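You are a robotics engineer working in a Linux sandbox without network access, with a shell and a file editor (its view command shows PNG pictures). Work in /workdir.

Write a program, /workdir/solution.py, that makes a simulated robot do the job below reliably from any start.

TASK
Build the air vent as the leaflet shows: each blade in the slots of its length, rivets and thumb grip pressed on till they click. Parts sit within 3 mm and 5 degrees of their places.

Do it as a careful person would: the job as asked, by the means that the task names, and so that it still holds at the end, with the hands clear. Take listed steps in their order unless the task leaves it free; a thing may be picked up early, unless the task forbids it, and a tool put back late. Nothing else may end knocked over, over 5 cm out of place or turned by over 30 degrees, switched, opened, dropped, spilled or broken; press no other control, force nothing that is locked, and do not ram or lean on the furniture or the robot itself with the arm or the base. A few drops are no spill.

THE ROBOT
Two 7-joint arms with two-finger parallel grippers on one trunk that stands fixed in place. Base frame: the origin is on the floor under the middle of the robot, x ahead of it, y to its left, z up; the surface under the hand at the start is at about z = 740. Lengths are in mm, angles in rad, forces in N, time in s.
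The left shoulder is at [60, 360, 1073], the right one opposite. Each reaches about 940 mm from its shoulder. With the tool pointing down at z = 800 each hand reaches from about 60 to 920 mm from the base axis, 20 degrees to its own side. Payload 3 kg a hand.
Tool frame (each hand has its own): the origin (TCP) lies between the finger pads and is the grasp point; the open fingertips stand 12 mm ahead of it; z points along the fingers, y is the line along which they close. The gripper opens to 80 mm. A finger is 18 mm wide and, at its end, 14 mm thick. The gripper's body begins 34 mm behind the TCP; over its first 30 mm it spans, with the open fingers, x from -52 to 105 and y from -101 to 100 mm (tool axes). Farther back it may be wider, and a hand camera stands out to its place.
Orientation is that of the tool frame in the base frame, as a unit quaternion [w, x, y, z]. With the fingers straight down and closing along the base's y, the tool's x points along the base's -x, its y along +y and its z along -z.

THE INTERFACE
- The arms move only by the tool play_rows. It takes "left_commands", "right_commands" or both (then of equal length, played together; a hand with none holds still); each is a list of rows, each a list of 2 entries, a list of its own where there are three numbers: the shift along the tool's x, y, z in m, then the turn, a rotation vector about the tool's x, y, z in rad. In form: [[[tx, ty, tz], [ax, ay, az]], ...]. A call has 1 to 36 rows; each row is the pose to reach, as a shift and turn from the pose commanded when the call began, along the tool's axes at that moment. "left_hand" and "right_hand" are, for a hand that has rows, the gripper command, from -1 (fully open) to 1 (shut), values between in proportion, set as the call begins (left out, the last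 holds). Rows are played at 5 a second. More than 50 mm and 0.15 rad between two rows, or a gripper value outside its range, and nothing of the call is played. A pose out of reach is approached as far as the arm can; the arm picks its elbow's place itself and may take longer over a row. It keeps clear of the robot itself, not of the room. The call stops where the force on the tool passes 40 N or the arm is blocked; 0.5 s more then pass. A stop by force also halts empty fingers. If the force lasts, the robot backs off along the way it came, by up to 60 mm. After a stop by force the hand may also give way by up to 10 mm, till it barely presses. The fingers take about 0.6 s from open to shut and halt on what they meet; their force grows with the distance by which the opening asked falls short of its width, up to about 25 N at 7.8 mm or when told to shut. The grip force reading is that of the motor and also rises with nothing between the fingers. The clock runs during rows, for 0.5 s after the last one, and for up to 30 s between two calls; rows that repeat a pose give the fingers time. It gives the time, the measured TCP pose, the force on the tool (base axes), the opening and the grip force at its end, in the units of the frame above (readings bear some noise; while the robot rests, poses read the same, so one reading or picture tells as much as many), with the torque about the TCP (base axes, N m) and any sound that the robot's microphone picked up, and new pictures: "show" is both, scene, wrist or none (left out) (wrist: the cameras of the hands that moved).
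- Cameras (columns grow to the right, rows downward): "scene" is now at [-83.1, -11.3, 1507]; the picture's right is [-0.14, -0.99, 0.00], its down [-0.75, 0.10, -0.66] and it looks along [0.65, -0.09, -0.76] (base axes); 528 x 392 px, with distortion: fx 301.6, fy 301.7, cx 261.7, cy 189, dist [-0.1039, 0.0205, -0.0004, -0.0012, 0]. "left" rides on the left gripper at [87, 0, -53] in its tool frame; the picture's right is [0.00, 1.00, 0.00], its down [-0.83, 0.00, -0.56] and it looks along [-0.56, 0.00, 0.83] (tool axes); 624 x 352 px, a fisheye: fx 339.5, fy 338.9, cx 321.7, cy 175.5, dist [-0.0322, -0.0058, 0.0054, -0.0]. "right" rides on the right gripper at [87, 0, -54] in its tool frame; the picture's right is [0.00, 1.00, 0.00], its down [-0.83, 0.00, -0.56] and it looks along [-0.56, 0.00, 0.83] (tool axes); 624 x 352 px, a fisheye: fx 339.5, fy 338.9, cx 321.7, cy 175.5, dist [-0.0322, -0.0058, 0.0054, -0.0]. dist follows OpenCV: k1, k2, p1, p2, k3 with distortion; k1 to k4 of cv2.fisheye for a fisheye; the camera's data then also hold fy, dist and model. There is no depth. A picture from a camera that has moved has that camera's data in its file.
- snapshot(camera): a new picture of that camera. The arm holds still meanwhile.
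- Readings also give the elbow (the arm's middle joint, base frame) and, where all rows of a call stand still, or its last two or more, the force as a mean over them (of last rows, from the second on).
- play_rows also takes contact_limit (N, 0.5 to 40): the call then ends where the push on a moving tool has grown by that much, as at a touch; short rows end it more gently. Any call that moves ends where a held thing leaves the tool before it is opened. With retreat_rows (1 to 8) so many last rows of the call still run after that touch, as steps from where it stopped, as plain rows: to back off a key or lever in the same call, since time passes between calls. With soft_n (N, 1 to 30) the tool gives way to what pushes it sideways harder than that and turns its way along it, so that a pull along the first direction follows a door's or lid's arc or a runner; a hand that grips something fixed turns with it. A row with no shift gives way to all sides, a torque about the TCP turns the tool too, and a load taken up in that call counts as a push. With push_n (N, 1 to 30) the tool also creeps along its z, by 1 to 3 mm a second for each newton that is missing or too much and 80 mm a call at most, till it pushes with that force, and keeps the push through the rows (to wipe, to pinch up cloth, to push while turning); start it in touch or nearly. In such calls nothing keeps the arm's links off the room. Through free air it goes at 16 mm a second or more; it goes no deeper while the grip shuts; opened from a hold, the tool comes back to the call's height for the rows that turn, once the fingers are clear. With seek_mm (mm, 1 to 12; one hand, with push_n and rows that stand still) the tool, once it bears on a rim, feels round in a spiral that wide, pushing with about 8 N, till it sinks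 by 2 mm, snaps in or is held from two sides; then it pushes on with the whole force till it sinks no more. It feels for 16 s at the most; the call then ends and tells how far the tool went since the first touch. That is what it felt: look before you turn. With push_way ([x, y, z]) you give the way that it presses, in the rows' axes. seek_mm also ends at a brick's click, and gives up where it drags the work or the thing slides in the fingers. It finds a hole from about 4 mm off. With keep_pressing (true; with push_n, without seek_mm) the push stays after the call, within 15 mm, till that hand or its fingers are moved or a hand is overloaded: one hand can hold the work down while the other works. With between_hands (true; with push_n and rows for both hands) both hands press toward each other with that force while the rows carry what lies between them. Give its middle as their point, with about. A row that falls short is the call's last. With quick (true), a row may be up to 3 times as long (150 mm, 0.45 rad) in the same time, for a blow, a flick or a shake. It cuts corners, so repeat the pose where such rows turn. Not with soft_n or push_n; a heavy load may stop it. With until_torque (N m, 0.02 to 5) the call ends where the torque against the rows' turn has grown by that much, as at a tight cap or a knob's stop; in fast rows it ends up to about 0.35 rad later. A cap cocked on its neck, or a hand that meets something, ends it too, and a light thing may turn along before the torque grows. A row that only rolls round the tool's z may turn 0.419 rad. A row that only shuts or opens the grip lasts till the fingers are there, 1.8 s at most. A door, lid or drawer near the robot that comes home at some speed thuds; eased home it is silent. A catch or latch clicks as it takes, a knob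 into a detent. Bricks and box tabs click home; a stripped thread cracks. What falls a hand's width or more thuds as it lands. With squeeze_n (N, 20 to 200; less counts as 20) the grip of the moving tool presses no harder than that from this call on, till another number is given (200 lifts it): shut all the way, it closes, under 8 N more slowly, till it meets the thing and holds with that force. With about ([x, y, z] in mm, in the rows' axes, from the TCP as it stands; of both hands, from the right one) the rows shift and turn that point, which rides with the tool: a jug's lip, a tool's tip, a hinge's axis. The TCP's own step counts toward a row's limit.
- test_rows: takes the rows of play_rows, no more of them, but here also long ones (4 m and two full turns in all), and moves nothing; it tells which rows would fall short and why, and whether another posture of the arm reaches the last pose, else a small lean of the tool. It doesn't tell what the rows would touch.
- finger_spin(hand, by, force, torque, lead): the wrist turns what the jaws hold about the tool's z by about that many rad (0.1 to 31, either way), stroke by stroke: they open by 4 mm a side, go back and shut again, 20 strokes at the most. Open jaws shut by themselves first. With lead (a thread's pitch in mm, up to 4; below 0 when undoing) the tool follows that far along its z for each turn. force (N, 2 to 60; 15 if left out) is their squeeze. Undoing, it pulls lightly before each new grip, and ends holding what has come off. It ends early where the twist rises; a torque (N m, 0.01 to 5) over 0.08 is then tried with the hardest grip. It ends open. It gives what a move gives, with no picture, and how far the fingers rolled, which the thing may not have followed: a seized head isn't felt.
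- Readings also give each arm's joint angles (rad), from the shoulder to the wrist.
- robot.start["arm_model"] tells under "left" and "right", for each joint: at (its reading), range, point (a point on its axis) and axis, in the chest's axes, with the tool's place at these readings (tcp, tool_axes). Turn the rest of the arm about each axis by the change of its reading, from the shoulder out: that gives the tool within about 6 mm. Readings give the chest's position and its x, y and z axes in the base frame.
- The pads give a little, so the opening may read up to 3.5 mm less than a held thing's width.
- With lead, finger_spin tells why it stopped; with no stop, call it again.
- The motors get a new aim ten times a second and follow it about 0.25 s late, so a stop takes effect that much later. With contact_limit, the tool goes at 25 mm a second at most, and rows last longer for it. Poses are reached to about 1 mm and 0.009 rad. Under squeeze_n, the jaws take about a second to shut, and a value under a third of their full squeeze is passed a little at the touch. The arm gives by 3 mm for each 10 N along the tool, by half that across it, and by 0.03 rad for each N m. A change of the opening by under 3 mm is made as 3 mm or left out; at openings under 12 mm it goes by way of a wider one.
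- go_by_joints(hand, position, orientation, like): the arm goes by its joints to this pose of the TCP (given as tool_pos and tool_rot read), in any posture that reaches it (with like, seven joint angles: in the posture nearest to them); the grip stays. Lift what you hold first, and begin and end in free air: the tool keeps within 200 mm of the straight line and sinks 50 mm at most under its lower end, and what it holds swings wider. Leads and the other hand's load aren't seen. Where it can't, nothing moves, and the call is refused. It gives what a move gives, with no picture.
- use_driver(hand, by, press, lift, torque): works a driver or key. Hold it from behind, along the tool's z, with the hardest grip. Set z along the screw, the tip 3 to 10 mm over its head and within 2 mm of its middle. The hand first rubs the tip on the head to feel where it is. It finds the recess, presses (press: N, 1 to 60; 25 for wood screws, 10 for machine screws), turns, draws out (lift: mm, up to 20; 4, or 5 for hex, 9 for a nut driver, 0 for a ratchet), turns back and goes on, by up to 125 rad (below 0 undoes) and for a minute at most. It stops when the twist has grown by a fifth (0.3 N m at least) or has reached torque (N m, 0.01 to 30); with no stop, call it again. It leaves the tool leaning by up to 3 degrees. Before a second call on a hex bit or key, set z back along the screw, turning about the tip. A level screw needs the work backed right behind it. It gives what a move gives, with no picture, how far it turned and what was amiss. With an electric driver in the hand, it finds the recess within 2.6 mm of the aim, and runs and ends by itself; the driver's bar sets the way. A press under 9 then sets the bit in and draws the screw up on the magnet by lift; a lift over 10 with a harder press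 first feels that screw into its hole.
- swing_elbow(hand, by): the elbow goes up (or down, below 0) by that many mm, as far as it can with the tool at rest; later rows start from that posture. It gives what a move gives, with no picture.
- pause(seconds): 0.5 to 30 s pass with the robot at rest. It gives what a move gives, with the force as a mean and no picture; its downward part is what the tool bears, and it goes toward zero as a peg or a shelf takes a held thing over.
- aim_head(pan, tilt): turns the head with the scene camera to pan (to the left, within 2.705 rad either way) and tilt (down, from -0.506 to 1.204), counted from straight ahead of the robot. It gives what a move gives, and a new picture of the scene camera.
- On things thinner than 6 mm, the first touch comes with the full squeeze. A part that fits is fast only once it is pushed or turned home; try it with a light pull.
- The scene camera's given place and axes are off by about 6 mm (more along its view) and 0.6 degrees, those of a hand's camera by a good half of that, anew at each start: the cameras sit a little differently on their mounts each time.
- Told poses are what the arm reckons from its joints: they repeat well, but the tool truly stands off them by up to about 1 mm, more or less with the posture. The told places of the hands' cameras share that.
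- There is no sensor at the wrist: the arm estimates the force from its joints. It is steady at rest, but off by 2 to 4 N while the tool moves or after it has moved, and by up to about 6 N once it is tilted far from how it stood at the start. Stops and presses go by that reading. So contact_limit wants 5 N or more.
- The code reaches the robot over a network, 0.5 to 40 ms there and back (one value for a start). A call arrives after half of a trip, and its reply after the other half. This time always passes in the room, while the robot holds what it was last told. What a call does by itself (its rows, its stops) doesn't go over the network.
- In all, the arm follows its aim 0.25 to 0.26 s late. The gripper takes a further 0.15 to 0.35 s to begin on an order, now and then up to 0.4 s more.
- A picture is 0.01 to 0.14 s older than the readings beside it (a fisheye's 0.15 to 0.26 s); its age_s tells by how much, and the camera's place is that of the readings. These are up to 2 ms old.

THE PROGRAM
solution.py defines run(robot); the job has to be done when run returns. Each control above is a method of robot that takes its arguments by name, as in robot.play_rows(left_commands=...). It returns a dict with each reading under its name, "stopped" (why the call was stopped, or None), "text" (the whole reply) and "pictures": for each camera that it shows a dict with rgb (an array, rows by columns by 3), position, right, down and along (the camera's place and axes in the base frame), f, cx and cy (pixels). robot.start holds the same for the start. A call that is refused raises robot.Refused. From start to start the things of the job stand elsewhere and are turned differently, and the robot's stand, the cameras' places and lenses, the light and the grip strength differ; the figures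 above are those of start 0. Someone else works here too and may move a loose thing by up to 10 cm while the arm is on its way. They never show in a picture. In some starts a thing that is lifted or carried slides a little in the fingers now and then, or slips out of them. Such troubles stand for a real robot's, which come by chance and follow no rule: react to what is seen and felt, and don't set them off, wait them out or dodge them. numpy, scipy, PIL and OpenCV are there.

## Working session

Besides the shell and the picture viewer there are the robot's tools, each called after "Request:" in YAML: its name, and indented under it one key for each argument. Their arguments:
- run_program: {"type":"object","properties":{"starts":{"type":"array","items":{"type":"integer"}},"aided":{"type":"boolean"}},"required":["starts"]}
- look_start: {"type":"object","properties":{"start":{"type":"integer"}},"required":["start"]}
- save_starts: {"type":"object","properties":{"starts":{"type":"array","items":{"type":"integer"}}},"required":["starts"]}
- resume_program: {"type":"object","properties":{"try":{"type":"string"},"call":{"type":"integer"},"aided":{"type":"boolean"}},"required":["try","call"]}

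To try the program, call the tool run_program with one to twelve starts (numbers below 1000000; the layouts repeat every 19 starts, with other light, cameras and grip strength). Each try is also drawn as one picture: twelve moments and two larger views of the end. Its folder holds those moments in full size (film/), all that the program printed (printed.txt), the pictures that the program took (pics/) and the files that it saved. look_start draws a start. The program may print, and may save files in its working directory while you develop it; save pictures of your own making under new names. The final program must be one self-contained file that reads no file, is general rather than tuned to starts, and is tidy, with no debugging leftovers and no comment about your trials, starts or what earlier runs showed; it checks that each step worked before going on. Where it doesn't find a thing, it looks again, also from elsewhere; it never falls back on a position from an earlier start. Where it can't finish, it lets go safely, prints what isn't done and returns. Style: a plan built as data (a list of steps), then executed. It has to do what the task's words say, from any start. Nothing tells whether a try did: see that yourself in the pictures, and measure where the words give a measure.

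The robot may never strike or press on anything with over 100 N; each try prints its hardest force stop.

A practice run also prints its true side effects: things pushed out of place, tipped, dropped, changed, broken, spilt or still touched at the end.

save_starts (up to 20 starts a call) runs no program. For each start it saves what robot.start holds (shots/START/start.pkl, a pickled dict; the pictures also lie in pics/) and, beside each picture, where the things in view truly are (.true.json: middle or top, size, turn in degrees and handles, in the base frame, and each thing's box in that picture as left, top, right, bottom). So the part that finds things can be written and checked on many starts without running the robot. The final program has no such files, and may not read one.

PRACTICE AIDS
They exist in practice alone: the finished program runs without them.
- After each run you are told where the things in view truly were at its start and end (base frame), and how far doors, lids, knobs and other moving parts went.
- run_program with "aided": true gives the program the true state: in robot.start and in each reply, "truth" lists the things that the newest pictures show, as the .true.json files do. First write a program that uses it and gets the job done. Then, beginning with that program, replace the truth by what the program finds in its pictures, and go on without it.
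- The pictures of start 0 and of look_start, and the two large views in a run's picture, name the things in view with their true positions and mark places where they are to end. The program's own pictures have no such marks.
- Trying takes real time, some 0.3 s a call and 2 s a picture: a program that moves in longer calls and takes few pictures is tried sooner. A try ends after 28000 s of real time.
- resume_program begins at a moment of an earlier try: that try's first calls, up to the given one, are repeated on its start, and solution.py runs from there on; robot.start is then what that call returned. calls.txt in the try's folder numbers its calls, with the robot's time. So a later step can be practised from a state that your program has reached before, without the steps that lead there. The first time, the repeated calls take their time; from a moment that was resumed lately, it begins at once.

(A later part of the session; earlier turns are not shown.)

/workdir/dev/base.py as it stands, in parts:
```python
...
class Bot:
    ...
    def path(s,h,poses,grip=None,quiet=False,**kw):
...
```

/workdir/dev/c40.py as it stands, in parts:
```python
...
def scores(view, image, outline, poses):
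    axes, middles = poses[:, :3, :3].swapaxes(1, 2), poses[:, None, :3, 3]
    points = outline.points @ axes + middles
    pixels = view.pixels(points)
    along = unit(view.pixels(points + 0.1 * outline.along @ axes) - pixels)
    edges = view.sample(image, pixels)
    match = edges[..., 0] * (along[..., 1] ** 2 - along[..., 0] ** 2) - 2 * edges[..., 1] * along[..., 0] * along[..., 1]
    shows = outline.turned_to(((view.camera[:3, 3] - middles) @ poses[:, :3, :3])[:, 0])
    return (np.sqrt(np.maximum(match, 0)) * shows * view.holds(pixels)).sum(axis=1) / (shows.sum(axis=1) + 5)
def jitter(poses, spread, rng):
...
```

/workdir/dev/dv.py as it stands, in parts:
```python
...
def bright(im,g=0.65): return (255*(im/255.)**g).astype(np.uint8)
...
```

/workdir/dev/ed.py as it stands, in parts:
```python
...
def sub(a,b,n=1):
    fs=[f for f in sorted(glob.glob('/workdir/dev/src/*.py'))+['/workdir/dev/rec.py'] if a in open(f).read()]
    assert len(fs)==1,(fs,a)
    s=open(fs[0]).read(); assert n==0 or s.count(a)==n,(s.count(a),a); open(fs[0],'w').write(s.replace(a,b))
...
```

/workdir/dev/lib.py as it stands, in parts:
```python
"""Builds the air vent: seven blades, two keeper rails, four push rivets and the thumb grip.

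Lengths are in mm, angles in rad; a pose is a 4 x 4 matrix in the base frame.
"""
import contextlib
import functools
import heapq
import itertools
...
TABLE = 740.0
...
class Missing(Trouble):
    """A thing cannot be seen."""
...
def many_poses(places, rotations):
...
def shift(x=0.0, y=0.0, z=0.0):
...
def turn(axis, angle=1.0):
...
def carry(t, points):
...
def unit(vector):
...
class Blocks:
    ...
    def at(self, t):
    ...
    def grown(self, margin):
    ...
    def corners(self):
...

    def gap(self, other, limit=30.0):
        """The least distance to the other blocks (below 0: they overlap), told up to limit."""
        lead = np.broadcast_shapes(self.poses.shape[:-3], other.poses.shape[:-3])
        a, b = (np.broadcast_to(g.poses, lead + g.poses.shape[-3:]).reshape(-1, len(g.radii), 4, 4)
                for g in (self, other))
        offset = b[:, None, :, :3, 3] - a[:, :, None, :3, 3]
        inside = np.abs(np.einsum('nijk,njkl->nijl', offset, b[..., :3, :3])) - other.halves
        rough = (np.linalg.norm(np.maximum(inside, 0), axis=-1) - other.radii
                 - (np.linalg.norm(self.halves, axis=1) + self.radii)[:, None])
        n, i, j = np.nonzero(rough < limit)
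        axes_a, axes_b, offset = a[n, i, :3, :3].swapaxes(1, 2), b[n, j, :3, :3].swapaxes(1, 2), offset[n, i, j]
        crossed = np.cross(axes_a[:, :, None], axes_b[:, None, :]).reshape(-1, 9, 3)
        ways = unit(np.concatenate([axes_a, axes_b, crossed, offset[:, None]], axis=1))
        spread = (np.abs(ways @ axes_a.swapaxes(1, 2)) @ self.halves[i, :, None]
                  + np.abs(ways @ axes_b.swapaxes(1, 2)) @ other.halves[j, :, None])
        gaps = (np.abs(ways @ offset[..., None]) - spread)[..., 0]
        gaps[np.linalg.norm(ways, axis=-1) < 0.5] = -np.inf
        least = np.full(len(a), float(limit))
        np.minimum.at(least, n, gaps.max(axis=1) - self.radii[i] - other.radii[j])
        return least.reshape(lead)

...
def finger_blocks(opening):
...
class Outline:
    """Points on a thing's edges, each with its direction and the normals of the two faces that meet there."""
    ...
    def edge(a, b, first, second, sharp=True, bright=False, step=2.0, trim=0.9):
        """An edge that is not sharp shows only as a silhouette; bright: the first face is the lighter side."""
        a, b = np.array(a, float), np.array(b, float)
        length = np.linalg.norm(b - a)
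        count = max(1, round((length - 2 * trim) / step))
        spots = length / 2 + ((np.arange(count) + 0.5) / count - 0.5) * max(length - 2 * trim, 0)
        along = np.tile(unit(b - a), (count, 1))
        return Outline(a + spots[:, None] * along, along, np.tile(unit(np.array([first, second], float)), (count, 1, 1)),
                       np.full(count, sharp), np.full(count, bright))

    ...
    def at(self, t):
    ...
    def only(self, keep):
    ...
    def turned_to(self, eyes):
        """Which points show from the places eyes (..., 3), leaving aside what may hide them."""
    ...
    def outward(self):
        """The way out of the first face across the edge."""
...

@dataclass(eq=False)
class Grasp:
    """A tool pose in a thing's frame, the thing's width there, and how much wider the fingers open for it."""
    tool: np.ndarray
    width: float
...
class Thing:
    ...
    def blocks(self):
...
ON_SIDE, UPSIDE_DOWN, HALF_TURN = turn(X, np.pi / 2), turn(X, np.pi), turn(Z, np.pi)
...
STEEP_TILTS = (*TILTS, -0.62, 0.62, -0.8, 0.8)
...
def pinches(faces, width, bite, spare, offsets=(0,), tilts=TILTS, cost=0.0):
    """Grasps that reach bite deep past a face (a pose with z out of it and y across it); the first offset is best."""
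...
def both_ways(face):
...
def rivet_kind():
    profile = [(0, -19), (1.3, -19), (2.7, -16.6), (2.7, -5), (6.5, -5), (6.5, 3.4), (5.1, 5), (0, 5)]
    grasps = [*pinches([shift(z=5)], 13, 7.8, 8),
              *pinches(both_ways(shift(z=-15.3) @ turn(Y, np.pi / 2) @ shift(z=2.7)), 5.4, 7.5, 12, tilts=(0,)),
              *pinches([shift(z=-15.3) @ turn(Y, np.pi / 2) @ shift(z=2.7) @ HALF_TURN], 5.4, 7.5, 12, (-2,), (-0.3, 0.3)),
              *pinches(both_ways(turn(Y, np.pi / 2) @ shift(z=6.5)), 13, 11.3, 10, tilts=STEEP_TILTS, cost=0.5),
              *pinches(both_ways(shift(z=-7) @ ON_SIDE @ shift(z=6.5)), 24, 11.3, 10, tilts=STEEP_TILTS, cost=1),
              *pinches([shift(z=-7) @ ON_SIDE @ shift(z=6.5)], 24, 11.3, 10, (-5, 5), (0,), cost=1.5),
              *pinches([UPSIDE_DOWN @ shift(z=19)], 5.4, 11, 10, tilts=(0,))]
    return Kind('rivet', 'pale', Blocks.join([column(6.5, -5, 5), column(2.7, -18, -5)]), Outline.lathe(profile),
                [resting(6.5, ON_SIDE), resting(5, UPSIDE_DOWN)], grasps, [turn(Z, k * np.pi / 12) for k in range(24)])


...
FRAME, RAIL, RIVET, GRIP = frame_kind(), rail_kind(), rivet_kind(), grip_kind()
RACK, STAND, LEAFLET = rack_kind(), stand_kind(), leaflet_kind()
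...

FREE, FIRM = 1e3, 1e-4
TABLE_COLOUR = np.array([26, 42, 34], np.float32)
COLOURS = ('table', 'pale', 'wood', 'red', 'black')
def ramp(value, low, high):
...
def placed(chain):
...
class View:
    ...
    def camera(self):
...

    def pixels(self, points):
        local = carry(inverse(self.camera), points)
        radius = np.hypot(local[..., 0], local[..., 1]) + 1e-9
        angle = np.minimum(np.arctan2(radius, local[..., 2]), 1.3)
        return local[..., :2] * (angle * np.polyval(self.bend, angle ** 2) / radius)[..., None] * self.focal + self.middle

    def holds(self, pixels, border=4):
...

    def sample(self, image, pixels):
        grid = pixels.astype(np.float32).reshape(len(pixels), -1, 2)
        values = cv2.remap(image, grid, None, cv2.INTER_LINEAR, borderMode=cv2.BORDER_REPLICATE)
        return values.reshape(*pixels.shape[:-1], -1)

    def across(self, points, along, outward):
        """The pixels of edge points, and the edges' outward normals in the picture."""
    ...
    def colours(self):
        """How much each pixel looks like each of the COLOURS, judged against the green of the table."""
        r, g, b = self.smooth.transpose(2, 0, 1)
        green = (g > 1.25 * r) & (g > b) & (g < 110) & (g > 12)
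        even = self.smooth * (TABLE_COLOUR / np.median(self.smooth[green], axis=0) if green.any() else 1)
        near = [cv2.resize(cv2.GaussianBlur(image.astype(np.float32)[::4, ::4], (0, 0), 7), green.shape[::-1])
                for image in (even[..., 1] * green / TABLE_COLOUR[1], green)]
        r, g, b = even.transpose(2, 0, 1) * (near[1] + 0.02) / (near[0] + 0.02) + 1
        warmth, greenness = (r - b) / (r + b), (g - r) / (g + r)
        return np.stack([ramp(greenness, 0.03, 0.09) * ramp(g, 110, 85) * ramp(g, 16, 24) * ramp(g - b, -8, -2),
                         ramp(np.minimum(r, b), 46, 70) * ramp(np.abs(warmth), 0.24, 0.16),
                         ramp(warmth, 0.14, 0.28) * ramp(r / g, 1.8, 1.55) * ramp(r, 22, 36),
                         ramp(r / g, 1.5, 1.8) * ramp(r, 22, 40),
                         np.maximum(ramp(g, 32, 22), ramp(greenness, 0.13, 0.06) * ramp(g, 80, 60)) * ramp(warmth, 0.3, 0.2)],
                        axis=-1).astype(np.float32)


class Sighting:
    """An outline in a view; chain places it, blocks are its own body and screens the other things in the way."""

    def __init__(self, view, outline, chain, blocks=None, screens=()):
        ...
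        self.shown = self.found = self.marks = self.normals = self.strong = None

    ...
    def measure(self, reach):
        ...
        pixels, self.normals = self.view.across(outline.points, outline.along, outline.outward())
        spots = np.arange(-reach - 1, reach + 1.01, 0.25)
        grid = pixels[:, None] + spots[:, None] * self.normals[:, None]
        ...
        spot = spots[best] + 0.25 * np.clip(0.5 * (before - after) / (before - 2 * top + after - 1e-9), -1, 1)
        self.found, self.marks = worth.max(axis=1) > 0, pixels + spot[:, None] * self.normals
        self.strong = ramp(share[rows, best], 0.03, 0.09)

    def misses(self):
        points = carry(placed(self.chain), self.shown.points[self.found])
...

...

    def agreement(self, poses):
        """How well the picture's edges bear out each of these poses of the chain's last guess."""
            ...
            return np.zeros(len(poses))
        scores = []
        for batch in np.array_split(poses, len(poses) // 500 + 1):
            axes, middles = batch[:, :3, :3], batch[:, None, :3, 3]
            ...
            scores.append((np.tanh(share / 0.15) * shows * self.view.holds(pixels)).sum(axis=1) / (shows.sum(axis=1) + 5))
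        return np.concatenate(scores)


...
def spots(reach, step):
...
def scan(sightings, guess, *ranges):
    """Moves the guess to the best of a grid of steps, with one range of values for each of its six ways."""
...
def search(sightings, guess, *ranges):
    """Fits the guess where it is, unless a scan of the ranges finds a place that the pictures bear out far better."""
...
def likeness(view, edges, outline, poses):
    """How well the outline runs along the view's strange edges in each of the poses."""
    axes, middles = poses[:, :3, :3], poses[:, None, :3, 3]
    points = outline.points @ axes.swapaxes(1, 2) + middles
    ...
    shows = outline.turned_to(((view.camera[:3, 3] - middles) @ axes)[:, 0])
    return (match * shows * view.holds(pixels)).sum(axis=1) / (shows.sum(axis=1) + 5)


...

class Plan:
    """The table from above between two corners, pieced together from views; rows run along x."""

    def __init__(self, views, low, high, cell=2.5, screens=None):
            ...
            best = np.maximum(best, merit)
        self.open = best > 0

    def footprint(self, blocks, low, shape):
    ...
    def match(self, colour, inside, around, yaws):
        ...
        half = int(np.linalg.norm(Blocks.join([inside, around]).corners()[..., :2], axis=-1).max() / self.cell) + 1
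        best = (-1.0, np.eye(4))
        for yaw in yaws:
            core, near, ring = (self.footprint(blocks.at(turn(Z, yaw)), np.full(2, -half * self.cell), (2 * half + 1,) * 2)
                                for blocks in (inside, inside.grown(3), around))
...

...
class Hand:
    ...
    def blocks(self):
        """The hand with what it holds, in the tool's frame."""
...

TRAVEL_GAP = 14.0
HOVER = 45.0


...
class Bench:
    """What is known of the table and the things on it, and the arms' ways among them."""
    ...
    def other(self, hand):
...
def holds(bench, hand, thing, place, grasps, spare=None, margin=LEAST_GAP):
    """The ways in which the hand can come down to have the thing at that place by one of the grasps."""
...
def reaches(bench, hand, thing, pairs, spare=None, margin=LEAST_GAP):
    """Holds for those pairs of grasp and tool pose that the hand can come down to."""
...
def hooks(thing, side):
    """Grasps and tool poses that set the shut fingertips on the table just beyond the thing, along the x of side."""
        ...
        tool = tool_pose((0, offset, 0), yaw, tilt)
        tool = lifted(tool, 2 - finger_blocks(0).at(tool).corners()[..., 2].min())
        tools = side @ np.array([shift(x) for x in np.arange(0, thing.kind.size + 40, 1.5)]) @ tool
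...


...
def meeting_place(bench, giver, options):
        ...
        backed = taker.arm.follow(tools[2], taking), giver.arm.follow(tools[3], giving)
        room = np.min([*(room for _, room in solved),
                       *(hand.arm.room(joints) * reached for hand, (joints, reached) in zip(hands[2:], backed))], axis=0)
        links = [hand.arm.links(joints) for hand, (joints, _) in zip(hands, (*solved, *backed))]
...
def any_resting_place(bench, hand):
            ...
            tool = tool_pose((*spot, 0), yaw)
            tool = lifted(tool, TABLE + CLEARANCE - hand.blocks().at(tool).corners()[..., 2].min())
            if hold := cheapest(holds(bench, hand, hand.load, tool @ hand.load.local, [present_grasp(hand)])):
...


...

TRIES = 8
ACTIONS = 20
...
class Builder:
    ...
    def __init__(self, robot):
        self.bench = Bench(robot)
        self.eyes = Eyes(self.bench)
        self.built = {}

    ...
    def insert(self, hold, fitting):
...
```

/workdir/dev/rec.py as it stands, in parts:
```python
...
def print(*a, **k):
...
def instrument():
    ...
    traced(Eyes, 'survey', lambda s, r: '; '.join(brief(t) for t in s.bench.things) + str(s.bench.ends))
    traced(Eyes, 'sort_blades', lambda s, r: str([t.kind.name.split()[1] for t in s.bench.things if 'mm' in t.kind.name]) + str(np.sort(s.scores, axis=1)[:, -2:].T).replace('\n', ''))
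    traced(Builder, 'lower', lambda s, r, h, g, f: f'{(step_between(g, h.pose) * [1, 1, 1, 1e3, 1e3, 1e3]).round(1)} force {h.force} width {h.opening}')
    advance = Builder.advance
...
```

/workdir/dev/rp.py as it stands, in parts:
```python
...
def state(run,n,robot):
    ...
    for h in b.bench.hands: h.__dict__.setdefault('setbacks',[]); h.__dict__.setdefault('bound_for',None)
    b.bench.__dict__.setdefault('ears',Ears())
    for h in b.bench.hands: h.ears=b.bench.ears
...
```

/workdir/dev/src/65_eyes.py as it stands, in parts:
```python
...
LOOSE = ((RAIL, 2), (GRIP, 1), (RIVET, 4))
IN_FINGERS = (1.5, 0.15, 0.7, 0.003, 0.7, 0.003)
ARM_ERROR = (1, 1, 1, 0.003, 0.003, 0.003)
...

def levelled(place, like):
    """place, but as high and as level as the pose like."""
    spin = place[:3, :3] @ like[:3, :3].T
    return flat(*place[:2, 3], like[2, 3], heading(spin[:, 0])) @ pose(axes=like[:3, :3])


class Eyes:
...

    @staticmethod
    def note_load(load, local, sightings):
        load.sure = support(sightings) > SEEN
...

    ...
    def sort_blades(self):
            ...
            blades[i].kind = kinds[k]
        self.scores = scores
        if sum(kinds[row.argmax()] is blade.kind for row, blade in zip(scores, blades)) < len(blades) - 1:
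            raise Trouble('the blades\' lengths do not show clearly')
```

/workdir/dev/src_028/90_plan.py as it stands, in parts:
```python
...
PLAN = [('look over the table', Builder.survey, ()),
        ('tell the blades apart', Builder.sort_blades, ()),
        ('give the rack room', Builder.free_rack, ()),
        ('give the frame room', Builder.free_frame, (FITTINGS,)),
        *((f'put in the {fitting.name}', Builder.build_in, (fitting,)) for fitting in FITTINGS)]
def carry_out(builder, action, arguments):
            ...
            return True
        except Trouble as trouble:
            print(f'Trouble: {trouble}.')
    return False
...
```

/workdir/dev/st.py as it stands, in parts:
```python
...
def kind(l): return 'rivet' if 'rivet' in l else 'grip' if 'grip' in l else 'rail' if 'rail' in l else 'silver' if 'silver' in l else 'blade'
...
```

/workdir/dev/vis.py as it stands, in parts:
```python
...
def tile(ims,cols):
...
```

```bash
cd /workdir; grep "heard\|press\|tamp" runs/030_start158/log.txt | tr -s ' '| cut -c1-100; cat dev/src/20_arm.py; awk 'length>120{print FILENAME":"FNR": "$0}' dev/src/*.py | cut -c9-; python3 - <<'E'
import re,collections,ast
s=open('/workdir/dev/lib.py').read(); c=collections.Counter(re.findall(r'[A-Za-z_]\w*',s))
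t=ast.parse(s); names=set()
for n in ast.walk(t):
    if isinstance(n,(ast.FunctionDef,ast.ClassDef)): names.add(n.name)
    if isinstance(n,ast.Name) and isinstance(n.ctx,ast.Store): names.add(n.id)
    if isinstance(n,ast.Attribute) and isinstance(n.ctx,ast.Store): names.add(n.attr)
    if isinstance(n,ast.arg): names.add(n.arg)
print([n for n in names if c[n]<2])
for f in ast.walk(t):
    if isinstance(f,ast.FunctionDef):
        st={n.id for n in ast.walk(f) if isinstance(n,ast.Name) and isinstance(n.ctx,ast.Store)}|{a.arg for a in f.args.args}
        ld={n.id for n in ast.walk(f) if isinstance(n,ast.Name) and isinstance(n.ctx,ast.Load)}
        if st-ld-{'_'}: print(f.name,st-ld-{'_'})
E
```

```text
715 tamp rivet@(602.7,-103.3,769.3 81.5) rivet at the narrow end of the second keeper rail
721 >> play_rows heard: snap [[-0.9, -0.6, -0.3], [-9.4, -3.5, 23.7]]
722 press True [ 602.8 -103.3 785.3] [-1.6 0. 2.9]
818 >> play_rows heard: snap [[-1.5, 1.9, 0.2], [-5.3, -1.6, 24.1]]
819 press True [533.4 -31.8 775.2] [-1.4 1.5 3.7]
# ---------------------------------------------------------------- the arms

FINGERTIP = 12.4
POINTING_DOWN = turn(Y, np.pi)
CAMERA_MOUNT = pose((86.6, 0, -53.4), squared_up(np.array([[0, -.8264, -.563], [1, 0, 0], [0, -.563, .8264]])))
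HAND_BODY = Blocks.join([
    Blocks.of(((-16, -95, -60), (16, 95, -40), 6), ((-20, -92, -92), (20, 92, -60), 11),
              ((-53, -20, -86), (-25, 20, -46)), ((0, 0, -175), (0, 0, -140), 48),
              ((20, -8, -102), (80, 8, -70))),
    Blocks.of(((-15, -15, -28), (15, 15, 1))).at(CAMERA_MOUNT)])
EASY_POSTURE = np.array([0.0, 0.0, 0.25, 2.0, 0.0, 0.9, -0.8])
POSTURE_WEIGHTS = np.array([0.15, 0.15, 1.0, 0.1, 0.25, 0.1, 0.05])


@functools.lru_cache(maxsize=200)
def finger_blocks(opening):
    half = opening / 2
    return Blocks.of(*[box for s in (-1, 1) for box in (
        ((-6, s * half, 9), (6, s * (half + 14), FINGERTIP)),
        ((-9.5, s * half, -5), (9.5, s * (half + 14), 9.5)),
        ((-10, s * (half + 8), -13), (10, s * (half + 20), -5)),
        ((-10.5, s * (half + 8), -36), (10.5, s * (half + 27), -13)))])


def hand_blocks(opening):
    return Blocks.join([finger_blocks(opening), HAND_BODY])


def tool_pose(place, yaw, pitch=0.0):
    """The fingers point down; at yaw 0 the camera looks ahead, and more pitch raises its view."""
    return pose(place) @ turn(Z, yaw) @ turn(Y, -pitch) @ POINTING_DOWN


def viewing_pose(target, distance, yaw, pitch=0.0):
    """The tool pose that has target in the middle of the hand camera's picture."""
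    tool = tool_pose((0, 0, 0), yaw, pitch)
    return pose(np.asarray(target, float) - carry(tool @ CAMERA_MOUNT, distance * Z)) @ tool


class Arm:
    """Kinematics of one arm; every method takes many postures or poses at once."""

    def __init__(self, model, chest):
        self.rest = np.array(model['at'])
        self.low, self.high = np.array(model['range']).T
        self.points = carry(chest, model['point'])
        self.axes = unit(np.array(model['axis']) @ chest[:3, :3].T)
        self.tool = chest @ pose(model['tcp'], squared_up(np.array(model['tool_axes']).T))
        self.shoulder = self.points[0]

    def chain(self, q):
        """Tool poses, and the joints' points and axes, for the postures q (n, 7)."""
        t = np.tile(np.eye(4), (len(q), 1, 1))
        points, axes = np.empty((2, len(q), 7, 3))
        for k, (point, axis) in enumerate(zip(self.points, self.axes)):
            points[:, k] = t[:, :3, :3] @ point + t[:, :3, 3]
            axes[:, k] = t[:, :3, :3] @ axis
            angle = (q[:, k] - self.rest[k])[:, None, None]
            skew = np.cross(np.eye(3), axis)
            joint = np.tile(np.eye(4), (len(q), 1, 1))
            joint[:, :3, :3] += np.sin(angle) * skew + (1 - np.cos(angle)) * (skew @ skew)
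            joint[:, :3, 3] = point - joint[:, :3, :3] @ point
            t = t @ joint
        return t @ self.tool, points, axes

    def follow(self, goals, q, ease=0.0, rounds=8):
        """Postures that reach the goals from q, and which of them do; ease draws them to an easy posture."""
        q = np.array(q, float)
        for k in range(rounds + 1):
            tools, points, axes = self.chain(q)
            error = np.hstack([(goals[:, :3, 3] - tools[:, :3, 3]) / 400, Rotation.from_matrix(
                goals[:, :3, :3] @ tools[:, :3, :3].swapaxes(1, 2)).as_rotvec()])
            if k == rounds:
                break
            jacobian = np.concatenate([np.cross(axes, tools[:, None, :3, 3] - points) / 400, axes], axis=2)
            solver = jacobian @ np.linalg.inv(jacobian.swapaxes(1, 2) @ jacobian + 2e-4 * np.eye(6))
            wish = (EASY_POSTURE - q) * POSTURE_WEIGHTS
            wish += 3 * (np.maximum(self.low + 0.5 - q, 0) - np.maximum(q - self.high + 0.5, 0))
            wish *= ease if k < rounds - 4 else 0.0
            move = wish + (solver @ (error - np.einsum('nk,nkl->nl', wish, jacobian))[..., None])[..., 0]
            move *= np.minimum(1, 0.4 / (np.abs(move).max(axis=1, keepdims=True) + 1e-9))
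            q = np.clip(q + move, self.low, self.high)
        return q, np.linalg.norm(error, axis=1) < 0.003

    def solve(self, goals):
        """Easy postures for the goals, with their room to spare (rad; below 0: out of reach)."""
        goals = np.asarray(goals)
        q = np.tile(EASY_POSTURE, (len(goals), 1))
        q[:, 0] = self.rest[0] + self.axes[0, 2] * (
            np.arctan2(*(goals[:, 1::-1, 3] - self.shoulder[1::-1]).T) - heading(self.tool[:3, 3] - self.shoulder))
        q[:, 2] = 0
        tools, _, axes = self.chain(q)
        twist = Rotation.from_matrix(goals[:, :3, :3] @ tools[:, :3, :3].swapaxes(1, 2)).as_quat()
        roll = 2 * np.arctan2((twist[:, :3] * axes[:, 6]).sum(axis=1), twist[:, 3])
        q[:, 6] = np.clip(q[:, 6] + (roll + np.pi) % (2 * np.pi) - np.pi, self.low[6], self.high[6])
        q, reached = self.follow(goals, q, ease=0.5, rounds=26)
        return q, np.where(reached, self.room(q), -1.0)

    def room(self, q):
        """How far the postures are from a joint's end or a stretched elbow."""
        return np.minimum(np.minimum(q - self.low, self.high - q).min(axis=1), q[:, 3] - 0.55)

    def links(self, q):
        """Blocks round the upper arm, forearm and wrist."""
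        tools, points, axes = self.chain(q)
        ends = [(points[:, 1], points[:, 3], 75), (points[:, 3], points[:, 5], 70),
                (points[:, 5] - 55 * axes[:, 5], points[:, 5] + 55 * axes[:, 5], 52)]
        back = unit(points[:, 6] - tools[:, :3, 3])
        ends.append((points[:, 6] + 70 * back, points[:, 6] + 145 * back, 50))
        poses = np.tile(np.eye(4), (len(q), len(ends), 1, 1))
        for k, (a, b, _) in enumerate(ends):
            along = unit(b - a)
            across = unit(np.cross(along, [0.31, 0.57, 0.76]))
            poses[:, k, :3] = np.stack([along, across, np.cross(along, across), (a + b) / 2], axis=-1)
        halves = np.array([[np.linalg.norm(b[0] - a[0]) / 2, 0, 0] for a, b, _ in ends])
        return Blocks(poses, halves, np.array([radius for _, _, radius in ends], float))


10_geometry.py:147:         return np.array([carry(t, signs * (half + radius)) for t, half, radius in zip(self.poses, self.halves, self.radii)])
30_shapes.py:20:         return Outline(a + spots[:, None] * along, along, np.tile(unit(np.array([first, second], float)), (count, 1, 1)),
30_shapes.py:44:                 pieces.append(Outline.edge((*corner, low), (*corner, high), first, second, step=min(step, (high - low) / 8)))
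30_shapes.py:65:                 pieces.append(Outline.edge((r, 0, z), (r2, 0, z2), half.T @ normal, half @ normal, False, step=1, trim=0.5))
35_kinds.py:137:     profile = mirrored([(body - 1.2, -10), (body, -8.8), (body, -5.5), (end, -5.5), (end, 1.5), (body, 1.5), (body, 8.8),
35_kinds.py:172:               *pinches([shift(z=-15.3) @ turn(Y, np.pi / 2) @ shift(z=2.7) @ HALF_TURN], 5.4, 7.5, 12, (-2,), (-0.3, 0.3)),
40_sight.py:52:         return local[..., :2] * (angle * np.polyval(self.bend, angle ** 2) / radius)[..., None] * self.focal + self.middle
40_sight.py:90:                          np.maximum(ramp(g, 32, 22), ramp(greenness, 0.13, 0.06) * ramp(g, 80, 60)) * ramp(warmth, 0.3, 0.2)],
40_sight.py:141:         distance = np.linalg.norm(carry(placed(self.chain), self.shown.points[self.found]) - self.view.camera[:3, 3], axis=1)
40_sight.py:155:                     slopes[:, free.index(guess)] += sign * np.hstack([pull @ axes, np.cross(points - middle, pull) @ axes])
40_sight.py:170:                                                outline.along @ axes.swapaxes(1, 2), outline.outward() @ axes.swapaxes(1, 2))
40_sight.py:171:             rise = sum(self.view.sample(slope, pixels) * normals[..., k, None] for k, slope in enumerate(self.view.slopes))
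40_sight.py:173:             shows = outline.turned_to(((self.view.camera[:3, 3] - middles) @ axes)[:, 0]) if rolls else np.ones(share.shape)
40_sight.py:174:             scores.append((np.tanh(share / 0.15) * shows * self.view.holds(pixels)).sum(axis=1) / (shows.sum(axis=1) + 5))
40_sight.py:242:     ends = [Sighting(one.view, one.outline.only(np.abs(one.outline.along[:, 0]) < 0.5), one.chain, one.blocks, one.screens)
40_sight.py:290:         poses = np.vstack([best, np.repeat(best, 15, axis=0) @ many_poses(steps[:, :3], Rotation.from_rotvec(steps[:, 3:]))])
40_sight.py:308:             merit = view.holds(pixels) * (cv2.resize(hidden, best.shape[::-1]) == 0) / np.linalg.norm(self.points - eye, axis=-1)
40_sight.py:335:             core, near, ring = (self.footprint(blocks.at(turn(Z, yaw)), np.full(2, -half * self.cell), (2 * half + 1,) * 2)
40_sight.py:348:         score, place = self.match(kind.colour, blocks, blocks.grown(9), yaws if kind in (FRAME, RIVET) else yaws[yaws < np.pi])
40_sight.py:354:         xs, ys = self.points[table.sum(axis=1) * self.cell > 90, 0, 0], self.points[0, table.sum(axis=0) * self.cell > 90, 1]
40_sight.py:361:         found = [self.points[labels == k] for k in range(1, count) if stats[k, cv2.CC_STAT_AREA] * self.cell ** 2 > area]
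65_eyes.py:62:         options = [(*option, hand) for hand in hands for option in self.viewpoints(hand, points, distance, **wishes)[:4]]
65_eyes.py:128:         scan(sightings, guess, spots(reach, step), spots(reach, step), [0], [0], [0], spots(swing, step / thing.kind.size))
65_eyes.py:161:         points = carry(place, np.stack(np.meshgrid(spots(10, 1), spots(5.5, 0.25), [-8], indexing='ij'), axis=-1)[:, :, 0])
65_eyes.py:202:             if other is not thing and other.base is None and other.kind is not LEAFLET and other.blocks.gap(thing.blocks) < 30:
65_eyes.py:260:             search(sightings, local, spots(8, 1.1), [0], spots(9, 1.1), [0], spots(min(0.6, 18 / size), 1.2 / size), [0])
70_ways.py:114:         if tool[2, 2] < -0.6 and abs(tool[2, 1]) < 0.1 and finger_blocks(0).at(tool).corners()[..., 2].min() > TABLE + 1:
70_ways.py:116:                 loose = replace(grasp, spare=grasp.spare + 20 * abs(skew), cost=grasp.cost / 2 + abs(skew) + abs(offset) / 10)
70_ways.py:135:         options = catches + [hold for hand in bench.free_hands for hold in reaches(bench, hand, thing, hooks(thing, side))]
70_ways.py:145:     """Places before the robot, up to span to either side, the roomiest first; each with its gap to the nearest thing."""
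70_ways.py:175:                        *(hand.arm.room(joints) * reached for hand, (joints, reached) in zip(hands[2:], backed))], axis=0)
80_work.py:62:         """Makes the least of the moves (x, y, yaw in the thing's axes) by which all the needs are met, if any is not."""
80_work.py:216:         """Draws a part that cannot be picked up over the table, between the fingers or with their shut tips behind it."""
90_plan.py:8:     rivets = [Fitting(f'rivet at the {end} end of the {rail.name}', RIVET, shift(x, 0, 9.5), lead=14, clicks=True, on=rail)
[]
sample {'self'}
```

```bash
cd /workdir; grep -h " slide [fb]" runs/02*/log.txt | tr -s ' ' | cut -d' ' -f3- | sort | uniq | head -20; python3 - <<'E'
import sys; sys.path.insert(0,'/workdir/dev'); from ed import *
sub('''        return np.array([carry(t, signs * (half + radius)) for t, half, radius in zip(self.poses, self.halves, self.radii)])''',
'''        return np.array([carry(t, signs * half) for t, half in zip(self.poses, self.halves + self.radii[:, None])])''')
cut('''        spots = length / 2 + (''','''    @staticmethod
    def join(pieces)''','''        steps = length / 2 + ((np.arange(count) + 0.5) / count - 0.5) * max(length - 2 * trim, 0)
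        along = np.tile(unit(b - a), (count, 1))
        faces = np.tile(unit(np.array([first, second], float)), (count, 1, 1))
        return Outline(a + steps[:, None] * along, along, faces, np.full(count, sharp), np.full(count, bright))

''')
sub('''(*corner, high), first, second, step=min(step, (high - low) / 8)))''','''(*corner, high), first, second,
                                           step=min(step, (high - low) / 8)))''')
sub('''half @ normal, False, step=1, trim=0.5))''','''half @ normal, False,
                                           step=1, trim=0.5))''')
sub('''(end, 1.5), (body, 1.5), (body, 8.8),
                        (body - 1.2, 10), *nub])''','''(end, 1.5), (body, 1.5),
                        (body, 8.8), (body - 1.2, 10), *nub])''')
cut('''    grasps = [*pinches([shift(z=5)], 13, 7.8, 8),''','''              *pinches([UPSIDE_DOWN @ shift(z=19)]''','''    by_shank = shift(z=-15.3) @ turn(Y, np.pi / 2) @ shift(z=2.7)
    by_head = turn(Y, np.pi / 2) @ shift(z=6.5)
    by_ends = shift(z=-7) @ ON_SIDE @ shift(z=6.5)
    grasps = [*pinches([shift(z=5)], 13, 7.8, 8),
              *pinches(both_ways(by_shank), 5.4, 7.5, 12, tilts=(0,)),
              *pinches([by_shank @ HALF_TURN], 5.4, 7.5, 12, (-2,), (-0.3, 0.3)),
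              *pinches(both_ways(by_head), 13, 11.3, 10, tilts=STEEP_TILTS, cost=0.5),
              *pinches(both_ways(by_ends), 24, 11.3, 10, tilts=STEEP_TILTS, cost=1),
              *pinches([by_ends], 24, 11.3, 10, (-5, 5), (0,), cost=1.5),
''')
sub('''        return local[..., :2] * (angle * np.polyval(self.bend, angle ** 2) / radius)[..., None] * self.focal + self.middle''',
'''        scale = angle * np.polyval(self.bend, angle ** 2) / radius
        return local[..., :2] * scale[..., None] * self.focal + self.middle''')
sub('''    def sample(self, image, pixels):''','''    @staticmethod
    def sample(image, pixels):''')
cut('''        return np.stack([ramp(greenness, 0.03''','''

class Sighting''','''        table = ramp(greenness, 0.03, 0.09) * ramp(g, 110, 85) * ramp(g, 16, 24) * ramp(g - b, -8, -2)
        pale = ramp(np.minimum(r, b), 46, 70) * ramp(np.abs(warmth), 0.24, 0.16)
        wood = ramp(warmth, 0.14, 0.28) * ramp(r / g, 1.8, 1.55) * ramp(r, 22, 36)
        red = ramp(r / g, 1.5, 1.8) * ramp(r, 22, 40)
        dark = np.maximum(ramp(g, 32, 22), ramp(greenness, 0.13, 0.06) * ramp(g, 80, 60))
        return np.stack([table, pale, wood, red, dark * ramp(warmth, 0.3, 0.2)], axis=-1).astype(np.float32)
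''')
cut('''        spots = np.arange(-reach - 1''','''        self.found, self.marks = worth''','''        steps = np.arange(-reach - 1, reach + 1.01, 0.25)
        grid = pixels[:, None] + steps[:, None] * self.normals[:, None]
        sideways = self.normals[:, None, ::-1] * (-1, 1)
        colours = np.mean([self.view.sample(self.view.smooth, grid + k * sideways) for k in (-1.2, 0, 1.2)], axis=0)
        fall, steps = colours[:, :-4] - colours[:, 4:], steps[2:-2]
        steep = np.where(outline.bright[:, None], fall.mean(axis=2), np.sqrt((fall ** 2).mean(axis=2)))
        share = steep / (colours[:, 2:-2].mean(axis=2) + 20)
        peaks = (steep[:, 1:-1] >= steep[:, :-2]) & (steep[:, 1:-1] > steep[:, 2:]) & (share[:, 1:-1] > 0.045)
        worth = peaks * np.tanh(share[:, 1:-1] / 0.15) * np.exp(-0.5 * (steps[1:-1] / reach) ** 2)
        best, rows = worth.argmax(axis=1) + 1, np.arange(len(pixels))
        before, top, after = (steep[rows, best + k] for k in (-1, 0, 1))
        spot = steps[best] + 0.25 * np.clip(0.5 * (before - after) / (before - 2 * top + after - 1e-9), -1, 1)
''')
cut('''    def misses(self):''','''    def agreement(self, poses)''','''    def found_points(self):
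        return carry(placed(self.chain), self.shown.points[self.found])

    def misses(self, way=0):
        """By how many pixels the points, shifted by way, miss the edges that were found for them."""
        pixels = self.view.pixels(self.found_points() + way)
        return ((pixels - self.marks[self.found]) * self.normals[self.found]).sum(axis=1)

    def borne_out(self):
        """How many of the points lie on clear edges of the picture."""
        distance = np.linalg.norm(self.found_points() - self.view.camera[:3, 3], axis=1)
        return (self.strong[self.found] * (np.abs(self.misses()) < 0.8 + 70 / distance)).sum()

    def slopes(self, free):
        """How the misses change with each of the free guesses."""
        points, misses = self.found_points(), self.misses()
        pull = np.stack([self.misses(0.01 * axis) - misses for axis in (X, Y, Z)], axis=1) / 0.01
        slopes = np.zeros((len(points), len(free), 6))
        for sign, chain in ((1, self.chain), (-1, self.view.chain)):
            for k, guess in enumerate(chain):
                if guess in free:
                    axes, levers = placed(chain[:k])[:3, :3], points - placed(chain[:k + 1])[:3, 3]
                    slopes[:, free.index(guess)] += sign * np.hstack([pull @ axes, np.cross(levers, pull) @ axes])
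        return slopes.reshape(len(points), 6 * len(free))

''')
cut('''        scores = []
        for batch in np.array_split''','''        return np.concatenate(scores)''','''        view, scores = self.view, []
        for batch in np.array_split(poses, len(poses) // 500 + 1):
            axes, middles = batch[:, :3, :3].swapaxes(1, 2), batch[:, None, :3, 3]
            points = outline.points @ axes + middles
            pixels, normals = view.across(points, outline.along @ axes, outline.outward() @ axes)
            rise = sum(view.sample(slope, pixels) * normals[..., k, None] for k, slope in enumerate(view.slopes))
            share = np.where(outline.bright, -rise.mean(axis=2), np.sqrt((rise ** 2).mean(axis=2)))
            shows = outline.turned_to(view.eye_in(batch)) if rolls else np.ones(share.shape)
            scores.append((np.tanh(share / 0.15) * shows * view.holds(pixels)).sum(axis=1) / (shows.sum(axis=1) + 5))
''')
sub('''    def pixels(self, points):''','''    def eye_in(self, poses):
        """The camera's place in the axes of each of the poses."""
        return np.einsum('nk,nkl->nl', self.camera[:3, 3] - poses[:, :3, 3], poses[:, :3, :3])

    def pixels(self, points):''')
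cut('''    axes, middles = poses[:, :3, :3], poses[:, None, :3, 3]''','''    return (match * shows''','''    axes, middles = poses[:, :3, :3].swapaxes(1, 2), poses[:, None, :3, 3]
    points = outline.points @ axes + middles
    pixels = view.pixels(points)
    right, down = unit(view.pixels(points + 0.1 * outline.along @ axes) - pixels).transpose(2, 0, 1)
    cosine, sine = view.sample(edges, pixels).transpose(2, 0, 1)
    match = np.sqrt(np.maximum(cosine * (down ** 2 - right ** 2) - 2 * sine * right * down, 0))
    shows = outline.turned_to(view.eye_in(poses))
''')
sub('''    ends = [Sighting(one.view, one.outline.only(np.abs(one.outline.along[:, 0]) < 0.5), one.chain, one.blocks, one.screens)
            for one in sightings]''','''    ends = [Sighting(seen.view, seen.outline.only(np.abs(seen.outline.along[:, 0]) < 0.5), seen.chain, seen.blocks,
                     seen.screens) for seen in sightings]''')
sub('''        poses = np.vstack([best, np.repeat(best, 15, axis=0) @ many_poses(steps[:, :3], Rotation.from_rotvec(steps[:, 3:]))])''',
'''        jolts = many_poses(steps[:, :3], Rotation.from_rotvec(steps[:, 3:]))
        poses = np.vstack([best, np.repeat(best, 15, axis=0) @ jolts])''')
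cut('''            merit = view.holds(pixels) * (cv2.resize''','''        self.open = best > 0''','''            shows = view.holds(pixels) & (cv2.resize(hidden, best.shape[::-1]) == 0)
            worth = shows / np.linalg.norm(self.points - eye, axis=-1)
            self.colours[worth > best] = view.sample(view.colours, pixels)[worth > best]
            best = np.maximum(best, worth)
''')
sub('''        best = (-1.0, np.eye(4))
        for yaw in yaws:
            core, near, ring = (self.footprint(blocks.at(turn(Z, yaw)), np.full(2, -half * self.cell), (2 * half + 1,) * 2)''',
'''        corner, shape = np.full(2, -half * self.cell), (2 * half + 1,) * 2
        best = (-1.0, np.eye(4))
        for yaw in yaws:
            core, near, ring = (self.footprint(blocks.at(turn(Z, yaw)), corner, shape)''')
sub('''        score, place = self.match(kind.colour, blocks, blocks.grown(9), yaws if kind in (FRAME, RIVET) else yaws[yaws < np.pi])''',
'''        if kind not in (FRAME, RIVET):
            yaws = yaws[yaws < np.pi]
        score, place = self.match(kind.colour, blocks, blocks.grown(9), yaws)''')
sub('''        xs, ys = self.points[table.sum(axis=1) * self.cell > 90, 0, 0], self.points[0, table.sum(axis=0) * self.cell > 90, 1]
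''','''        xs = self.points[table.sum(axis=1) * self.cell > 90, 0, 0]
        ys = self.points[0, table.sum(axis=0) * self.cell > 90, 1]
        if not (len(xs) and len(ys)):
            raise Missing('the table is nowhere to be seen')
''')
sub('''        found = [self.points[labels == k] for k in range(1, count) if stats[k, cv2.CC_STAT_AREA] * self.cell ** 2 > area]''',
'''        areas = stats[:, cv2.CC_STAT_AREA] * self.cell ** 2
        found = [self.points[labels == k] for k in range(1, count) if areas[k] > area]''')
sub('''        options = [(*option, hand) for hand in hands for option in''','''        options = [(*option, hand) for hand in hands
                   for option in''')
sub('''        scan(sightings, guess, spots(reach, step), spots(reach, step), [0], [0], [0], spots(swing, step / thing.kind.size))''',
'''        shifts, turns = spots(reach, step), spots(swing, step / thing.kind.size)
        scan(sightings, guess, shifts, shifts, [0], [0], [0], turns)''')
sub('''        points = carry(place, np.stack(np.meshgrid(spots(10, 1), spots(5.5, 0.25), [-8], indexing='ij'), axis=-1)[:, :, 0])''',
'''        points = carry(place, [[(x, y, -8) for y in spots(5.5, 0.25)] for x in spots(10, 1)])''')
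sub('''            if other is not thing and other.base is None and other.kind is not LEAFLET and other.blocks.gap(thing.blocks) < 30:
''','''            loose = other.base is None and other.kind is not LEAFLET
            if loose and other is not thing and other.blocks.gap(thing.blocks) < 30:
''')
sub('''            search(sightings, local, spots(8, 1.1), [0], spots(9, 1.1), [0], spots(min(0.6, 18 / size), 1.2 / size), [0])''',
'''            turns = spots(min(0.6, 18 / size), 1.2 / size)
            search(sightings, local, spots(8, 1.1), [0], spots(9, 1.1), [0], turns, [0])''')
sub('''        if tool[2, 2] < -0.6 and abs(tool[2, 1]) < 0.1 and finger_blocks(0).at(tool).corners()[..., 2].min() > TABLE + 1:''',
'''        if tool[2, 2] < -0.6 and abs(tool[2, 1]) < 0.1 and finger_blocks(0).at(tool).bottom() > TABLE + 1:''')
sub('2 - finger_blocks(0).at(tool).corners()[..., 2].min()','2 - finger_blocks(0).at(tool).bottom()')
sub('hand.blocks().at(tool).corners()[..., 2].min()','hand.blocks().at(tool).bottom()')
sub('''    def gap(self, other, limit=30.0):''','''    def bottom(self):
        return self.corners()[..., 2].min()

    def gap(self, other, limit=30.0):''')
sub('''20 * abs(skew), cost=grasp.cost / 2''','''20 * abs(skew),
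                                cost=grasp.cost / 2''')
sub('''        options = catches + [hold for hand in bench.free_hands for hold in reaches(bench, hand, thing, hooks(thing, side))]
        options = [hold for hold in options
''','''        behind = [hold for hand in bench.free_hands for hold in reaches(bench, hand, thing, hooks(thing, side))]
        options = [hold for hold in catches + behind
''')
sub('the roomiest first; each with its gap to the nearest thing."""','the roomiest first; each with the room round it."""')
sub('''        room = np.min([*(room for _, room in solved),
                       *(hand.arm.room(joints) * reached for hand, (joints, reached) in zip(hands[2:], backed))], axis=0)''',
'''        rooms = [hand.arm.room(joints) * reached for hand, (joints, reached) in zip(hands[2:], backed)]
        room = np.min([*(room for _, room in solved), *rooms], axis=0)''')
sub('''"""Makes the least of the moves (x, y, yaw in the thing's axes) by which all the needs are met, if any is not."""''',
'''"""If a need is not met, makes the least of the moves (x, y, yaw in the thing's axes) by which all are."""''')
sub('''"""Draws a part that cannot be picked up over the table, between the fingers or with their shut tips behind it."""''',
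'''"""Draws a part over the table, between the fingers or with their shut tips behind it."""''')
sub('''RIVET, shift(x, 0, 9.5), lead=14, clicks=True, on=rail)''','''RIVET, shift(x, 0, 9.5),
                      lead=14, clicks=True, on=rail)''')
sub('''        self.scores = scores
''','')
sub(""" + str(np.sort(s.scores, axis=1)[:, -2:].T).replace('\\n', ''))""",")")
cut('TRIES = 8','''

@dataclass(eq=False)
class Fitting''','''TRIES = 8        # at a step of the plan
ACTIONS = 20     # on the way of one part to its seat, in one try
TOLERANCE = 2.0  # how far any corner of a part may be from its place
PROBES = ((0, 0), (0, 0), (1.3, 0), (-1.3, 0), (0, 1.3), (0, -1.3))  # where to feel for a hole
''')
cut('IN_FINGERS = ','''

def levelled''','''
# How far poses may be off, along and about x, y and z; a load's pitch is given as the shift of its ends.
IN_FINGERS = (1.5, 0.15, 0.7, 0.003, 0.7, 0.003)
ARM_ERROR = (1, 1, 1, 0.003, 0.003, 0.003)
IN_SEAT = (0.5, 0.3, 0.2, 0.01, 0.002, 0.004)
NUDGE = 6.0  # how far a touch may have moved the frame

# Shares of a thing's outline that lie on edges of the pictures.
BARELY_SEEN, SEEN, CLEARLY_SEEN = 0.23, 0.45, 0.55
''')
sub('''TRAVEL_GAP = 14.0
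HOVER = 45.0
''','''TRAVEL_GAP = 14.0  # between an arm on its way and anything else
HOVER = 45.0       # the last stretch to a grasp, which is gone straight and slowly
''')
sub('FREE, FIRM = 1e3, 1e-4\n','FREE, FIRM = 1e3, 1e-4  # spreads of a guess\n')
sub('''        except Trouble as trouble:
            print''','''        except (Trouble, builder.robot.Refused) as trouble:
            print''')
sub('''        self.bench = Bench(robot)
''','''        self.robot = robot
        self.bench = Bench(robot)
''')
sub('''"""Builds the air vent: seven blades, two keeper rails, four push rivets and the thumb grip.

''','''"""Builds the air vent: seven blades, two keeper rails, four push rivets and the thumb grip.

PLAN, at the end, lists the steps. Things are found with the hands' cameras, first by colour and then by fitting their
outlines to the pictures' edges. One hand sets a part in while the other watches it from the side. A part counts as
built in once it is seen in its seat or, if it has to click, once the click is heard.

''')
import re,glob
for f in glob.glob('/workdir/dev/src/*.py'):
    s=open(f).read(); t=s
    if not f.endswith('90_plan.py'):
        t=t.replace('class Plan:','class Mosaic:').replace('Plan(','Mosaic(')
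    if f.endswith('65_eyes.py'):
        t=re.sub(r'\bplan\b','mosaic',t)
    if t!=s: open(f,'w').write(t)
s=open('dev/rp.py').read().replace("    b.bench.__dict__.setdefault","    b.robot=robot; b.bench.__dict__.setdefault"); open('dev/rp.py','w').write(s)
E
dev/build.sh dev/e0.py; awk 'length>120{print FILENAME":"FNR": "$0}' dev/src/*.py | cut -c9-
```

```text
blade rack@(598.2,209.3,740.0 74.4) (588.6,212.0,740.0 74.4)
blade rack@(598.4,209.6,740.0 74.5) (588.8,212.2,740.0 74.5)
blade rack@(599.7,210.8,740.0 74.6) (590.0,213.4,740.0 74.6)
frame@(689.2,-69.1,754.0 -90.1) (689.2,-69.1,754.0 -101.6)
frame@(689.8,-68.5,754.0 -90.4) (675.8,-68.4,754.0 -90.4)
frame@(689.8,-69.1,754.0 -90.2) (689.8,-69.1,754.0 -101.7)
frame@(689.9,-68.7,754.0 -90.1) (689.9,-68.7,754.0 -101.5)
frame@(690.1,-69.5,754.0 -90.6) (690.1,-69.5,754.0 -102.1)
2531 solution.py
65_eyes.py:223:                 score, place = max((mosaic.find(thing.kind, rest) for rest in thing.kind.rests), key=lambda find: find[0])
```

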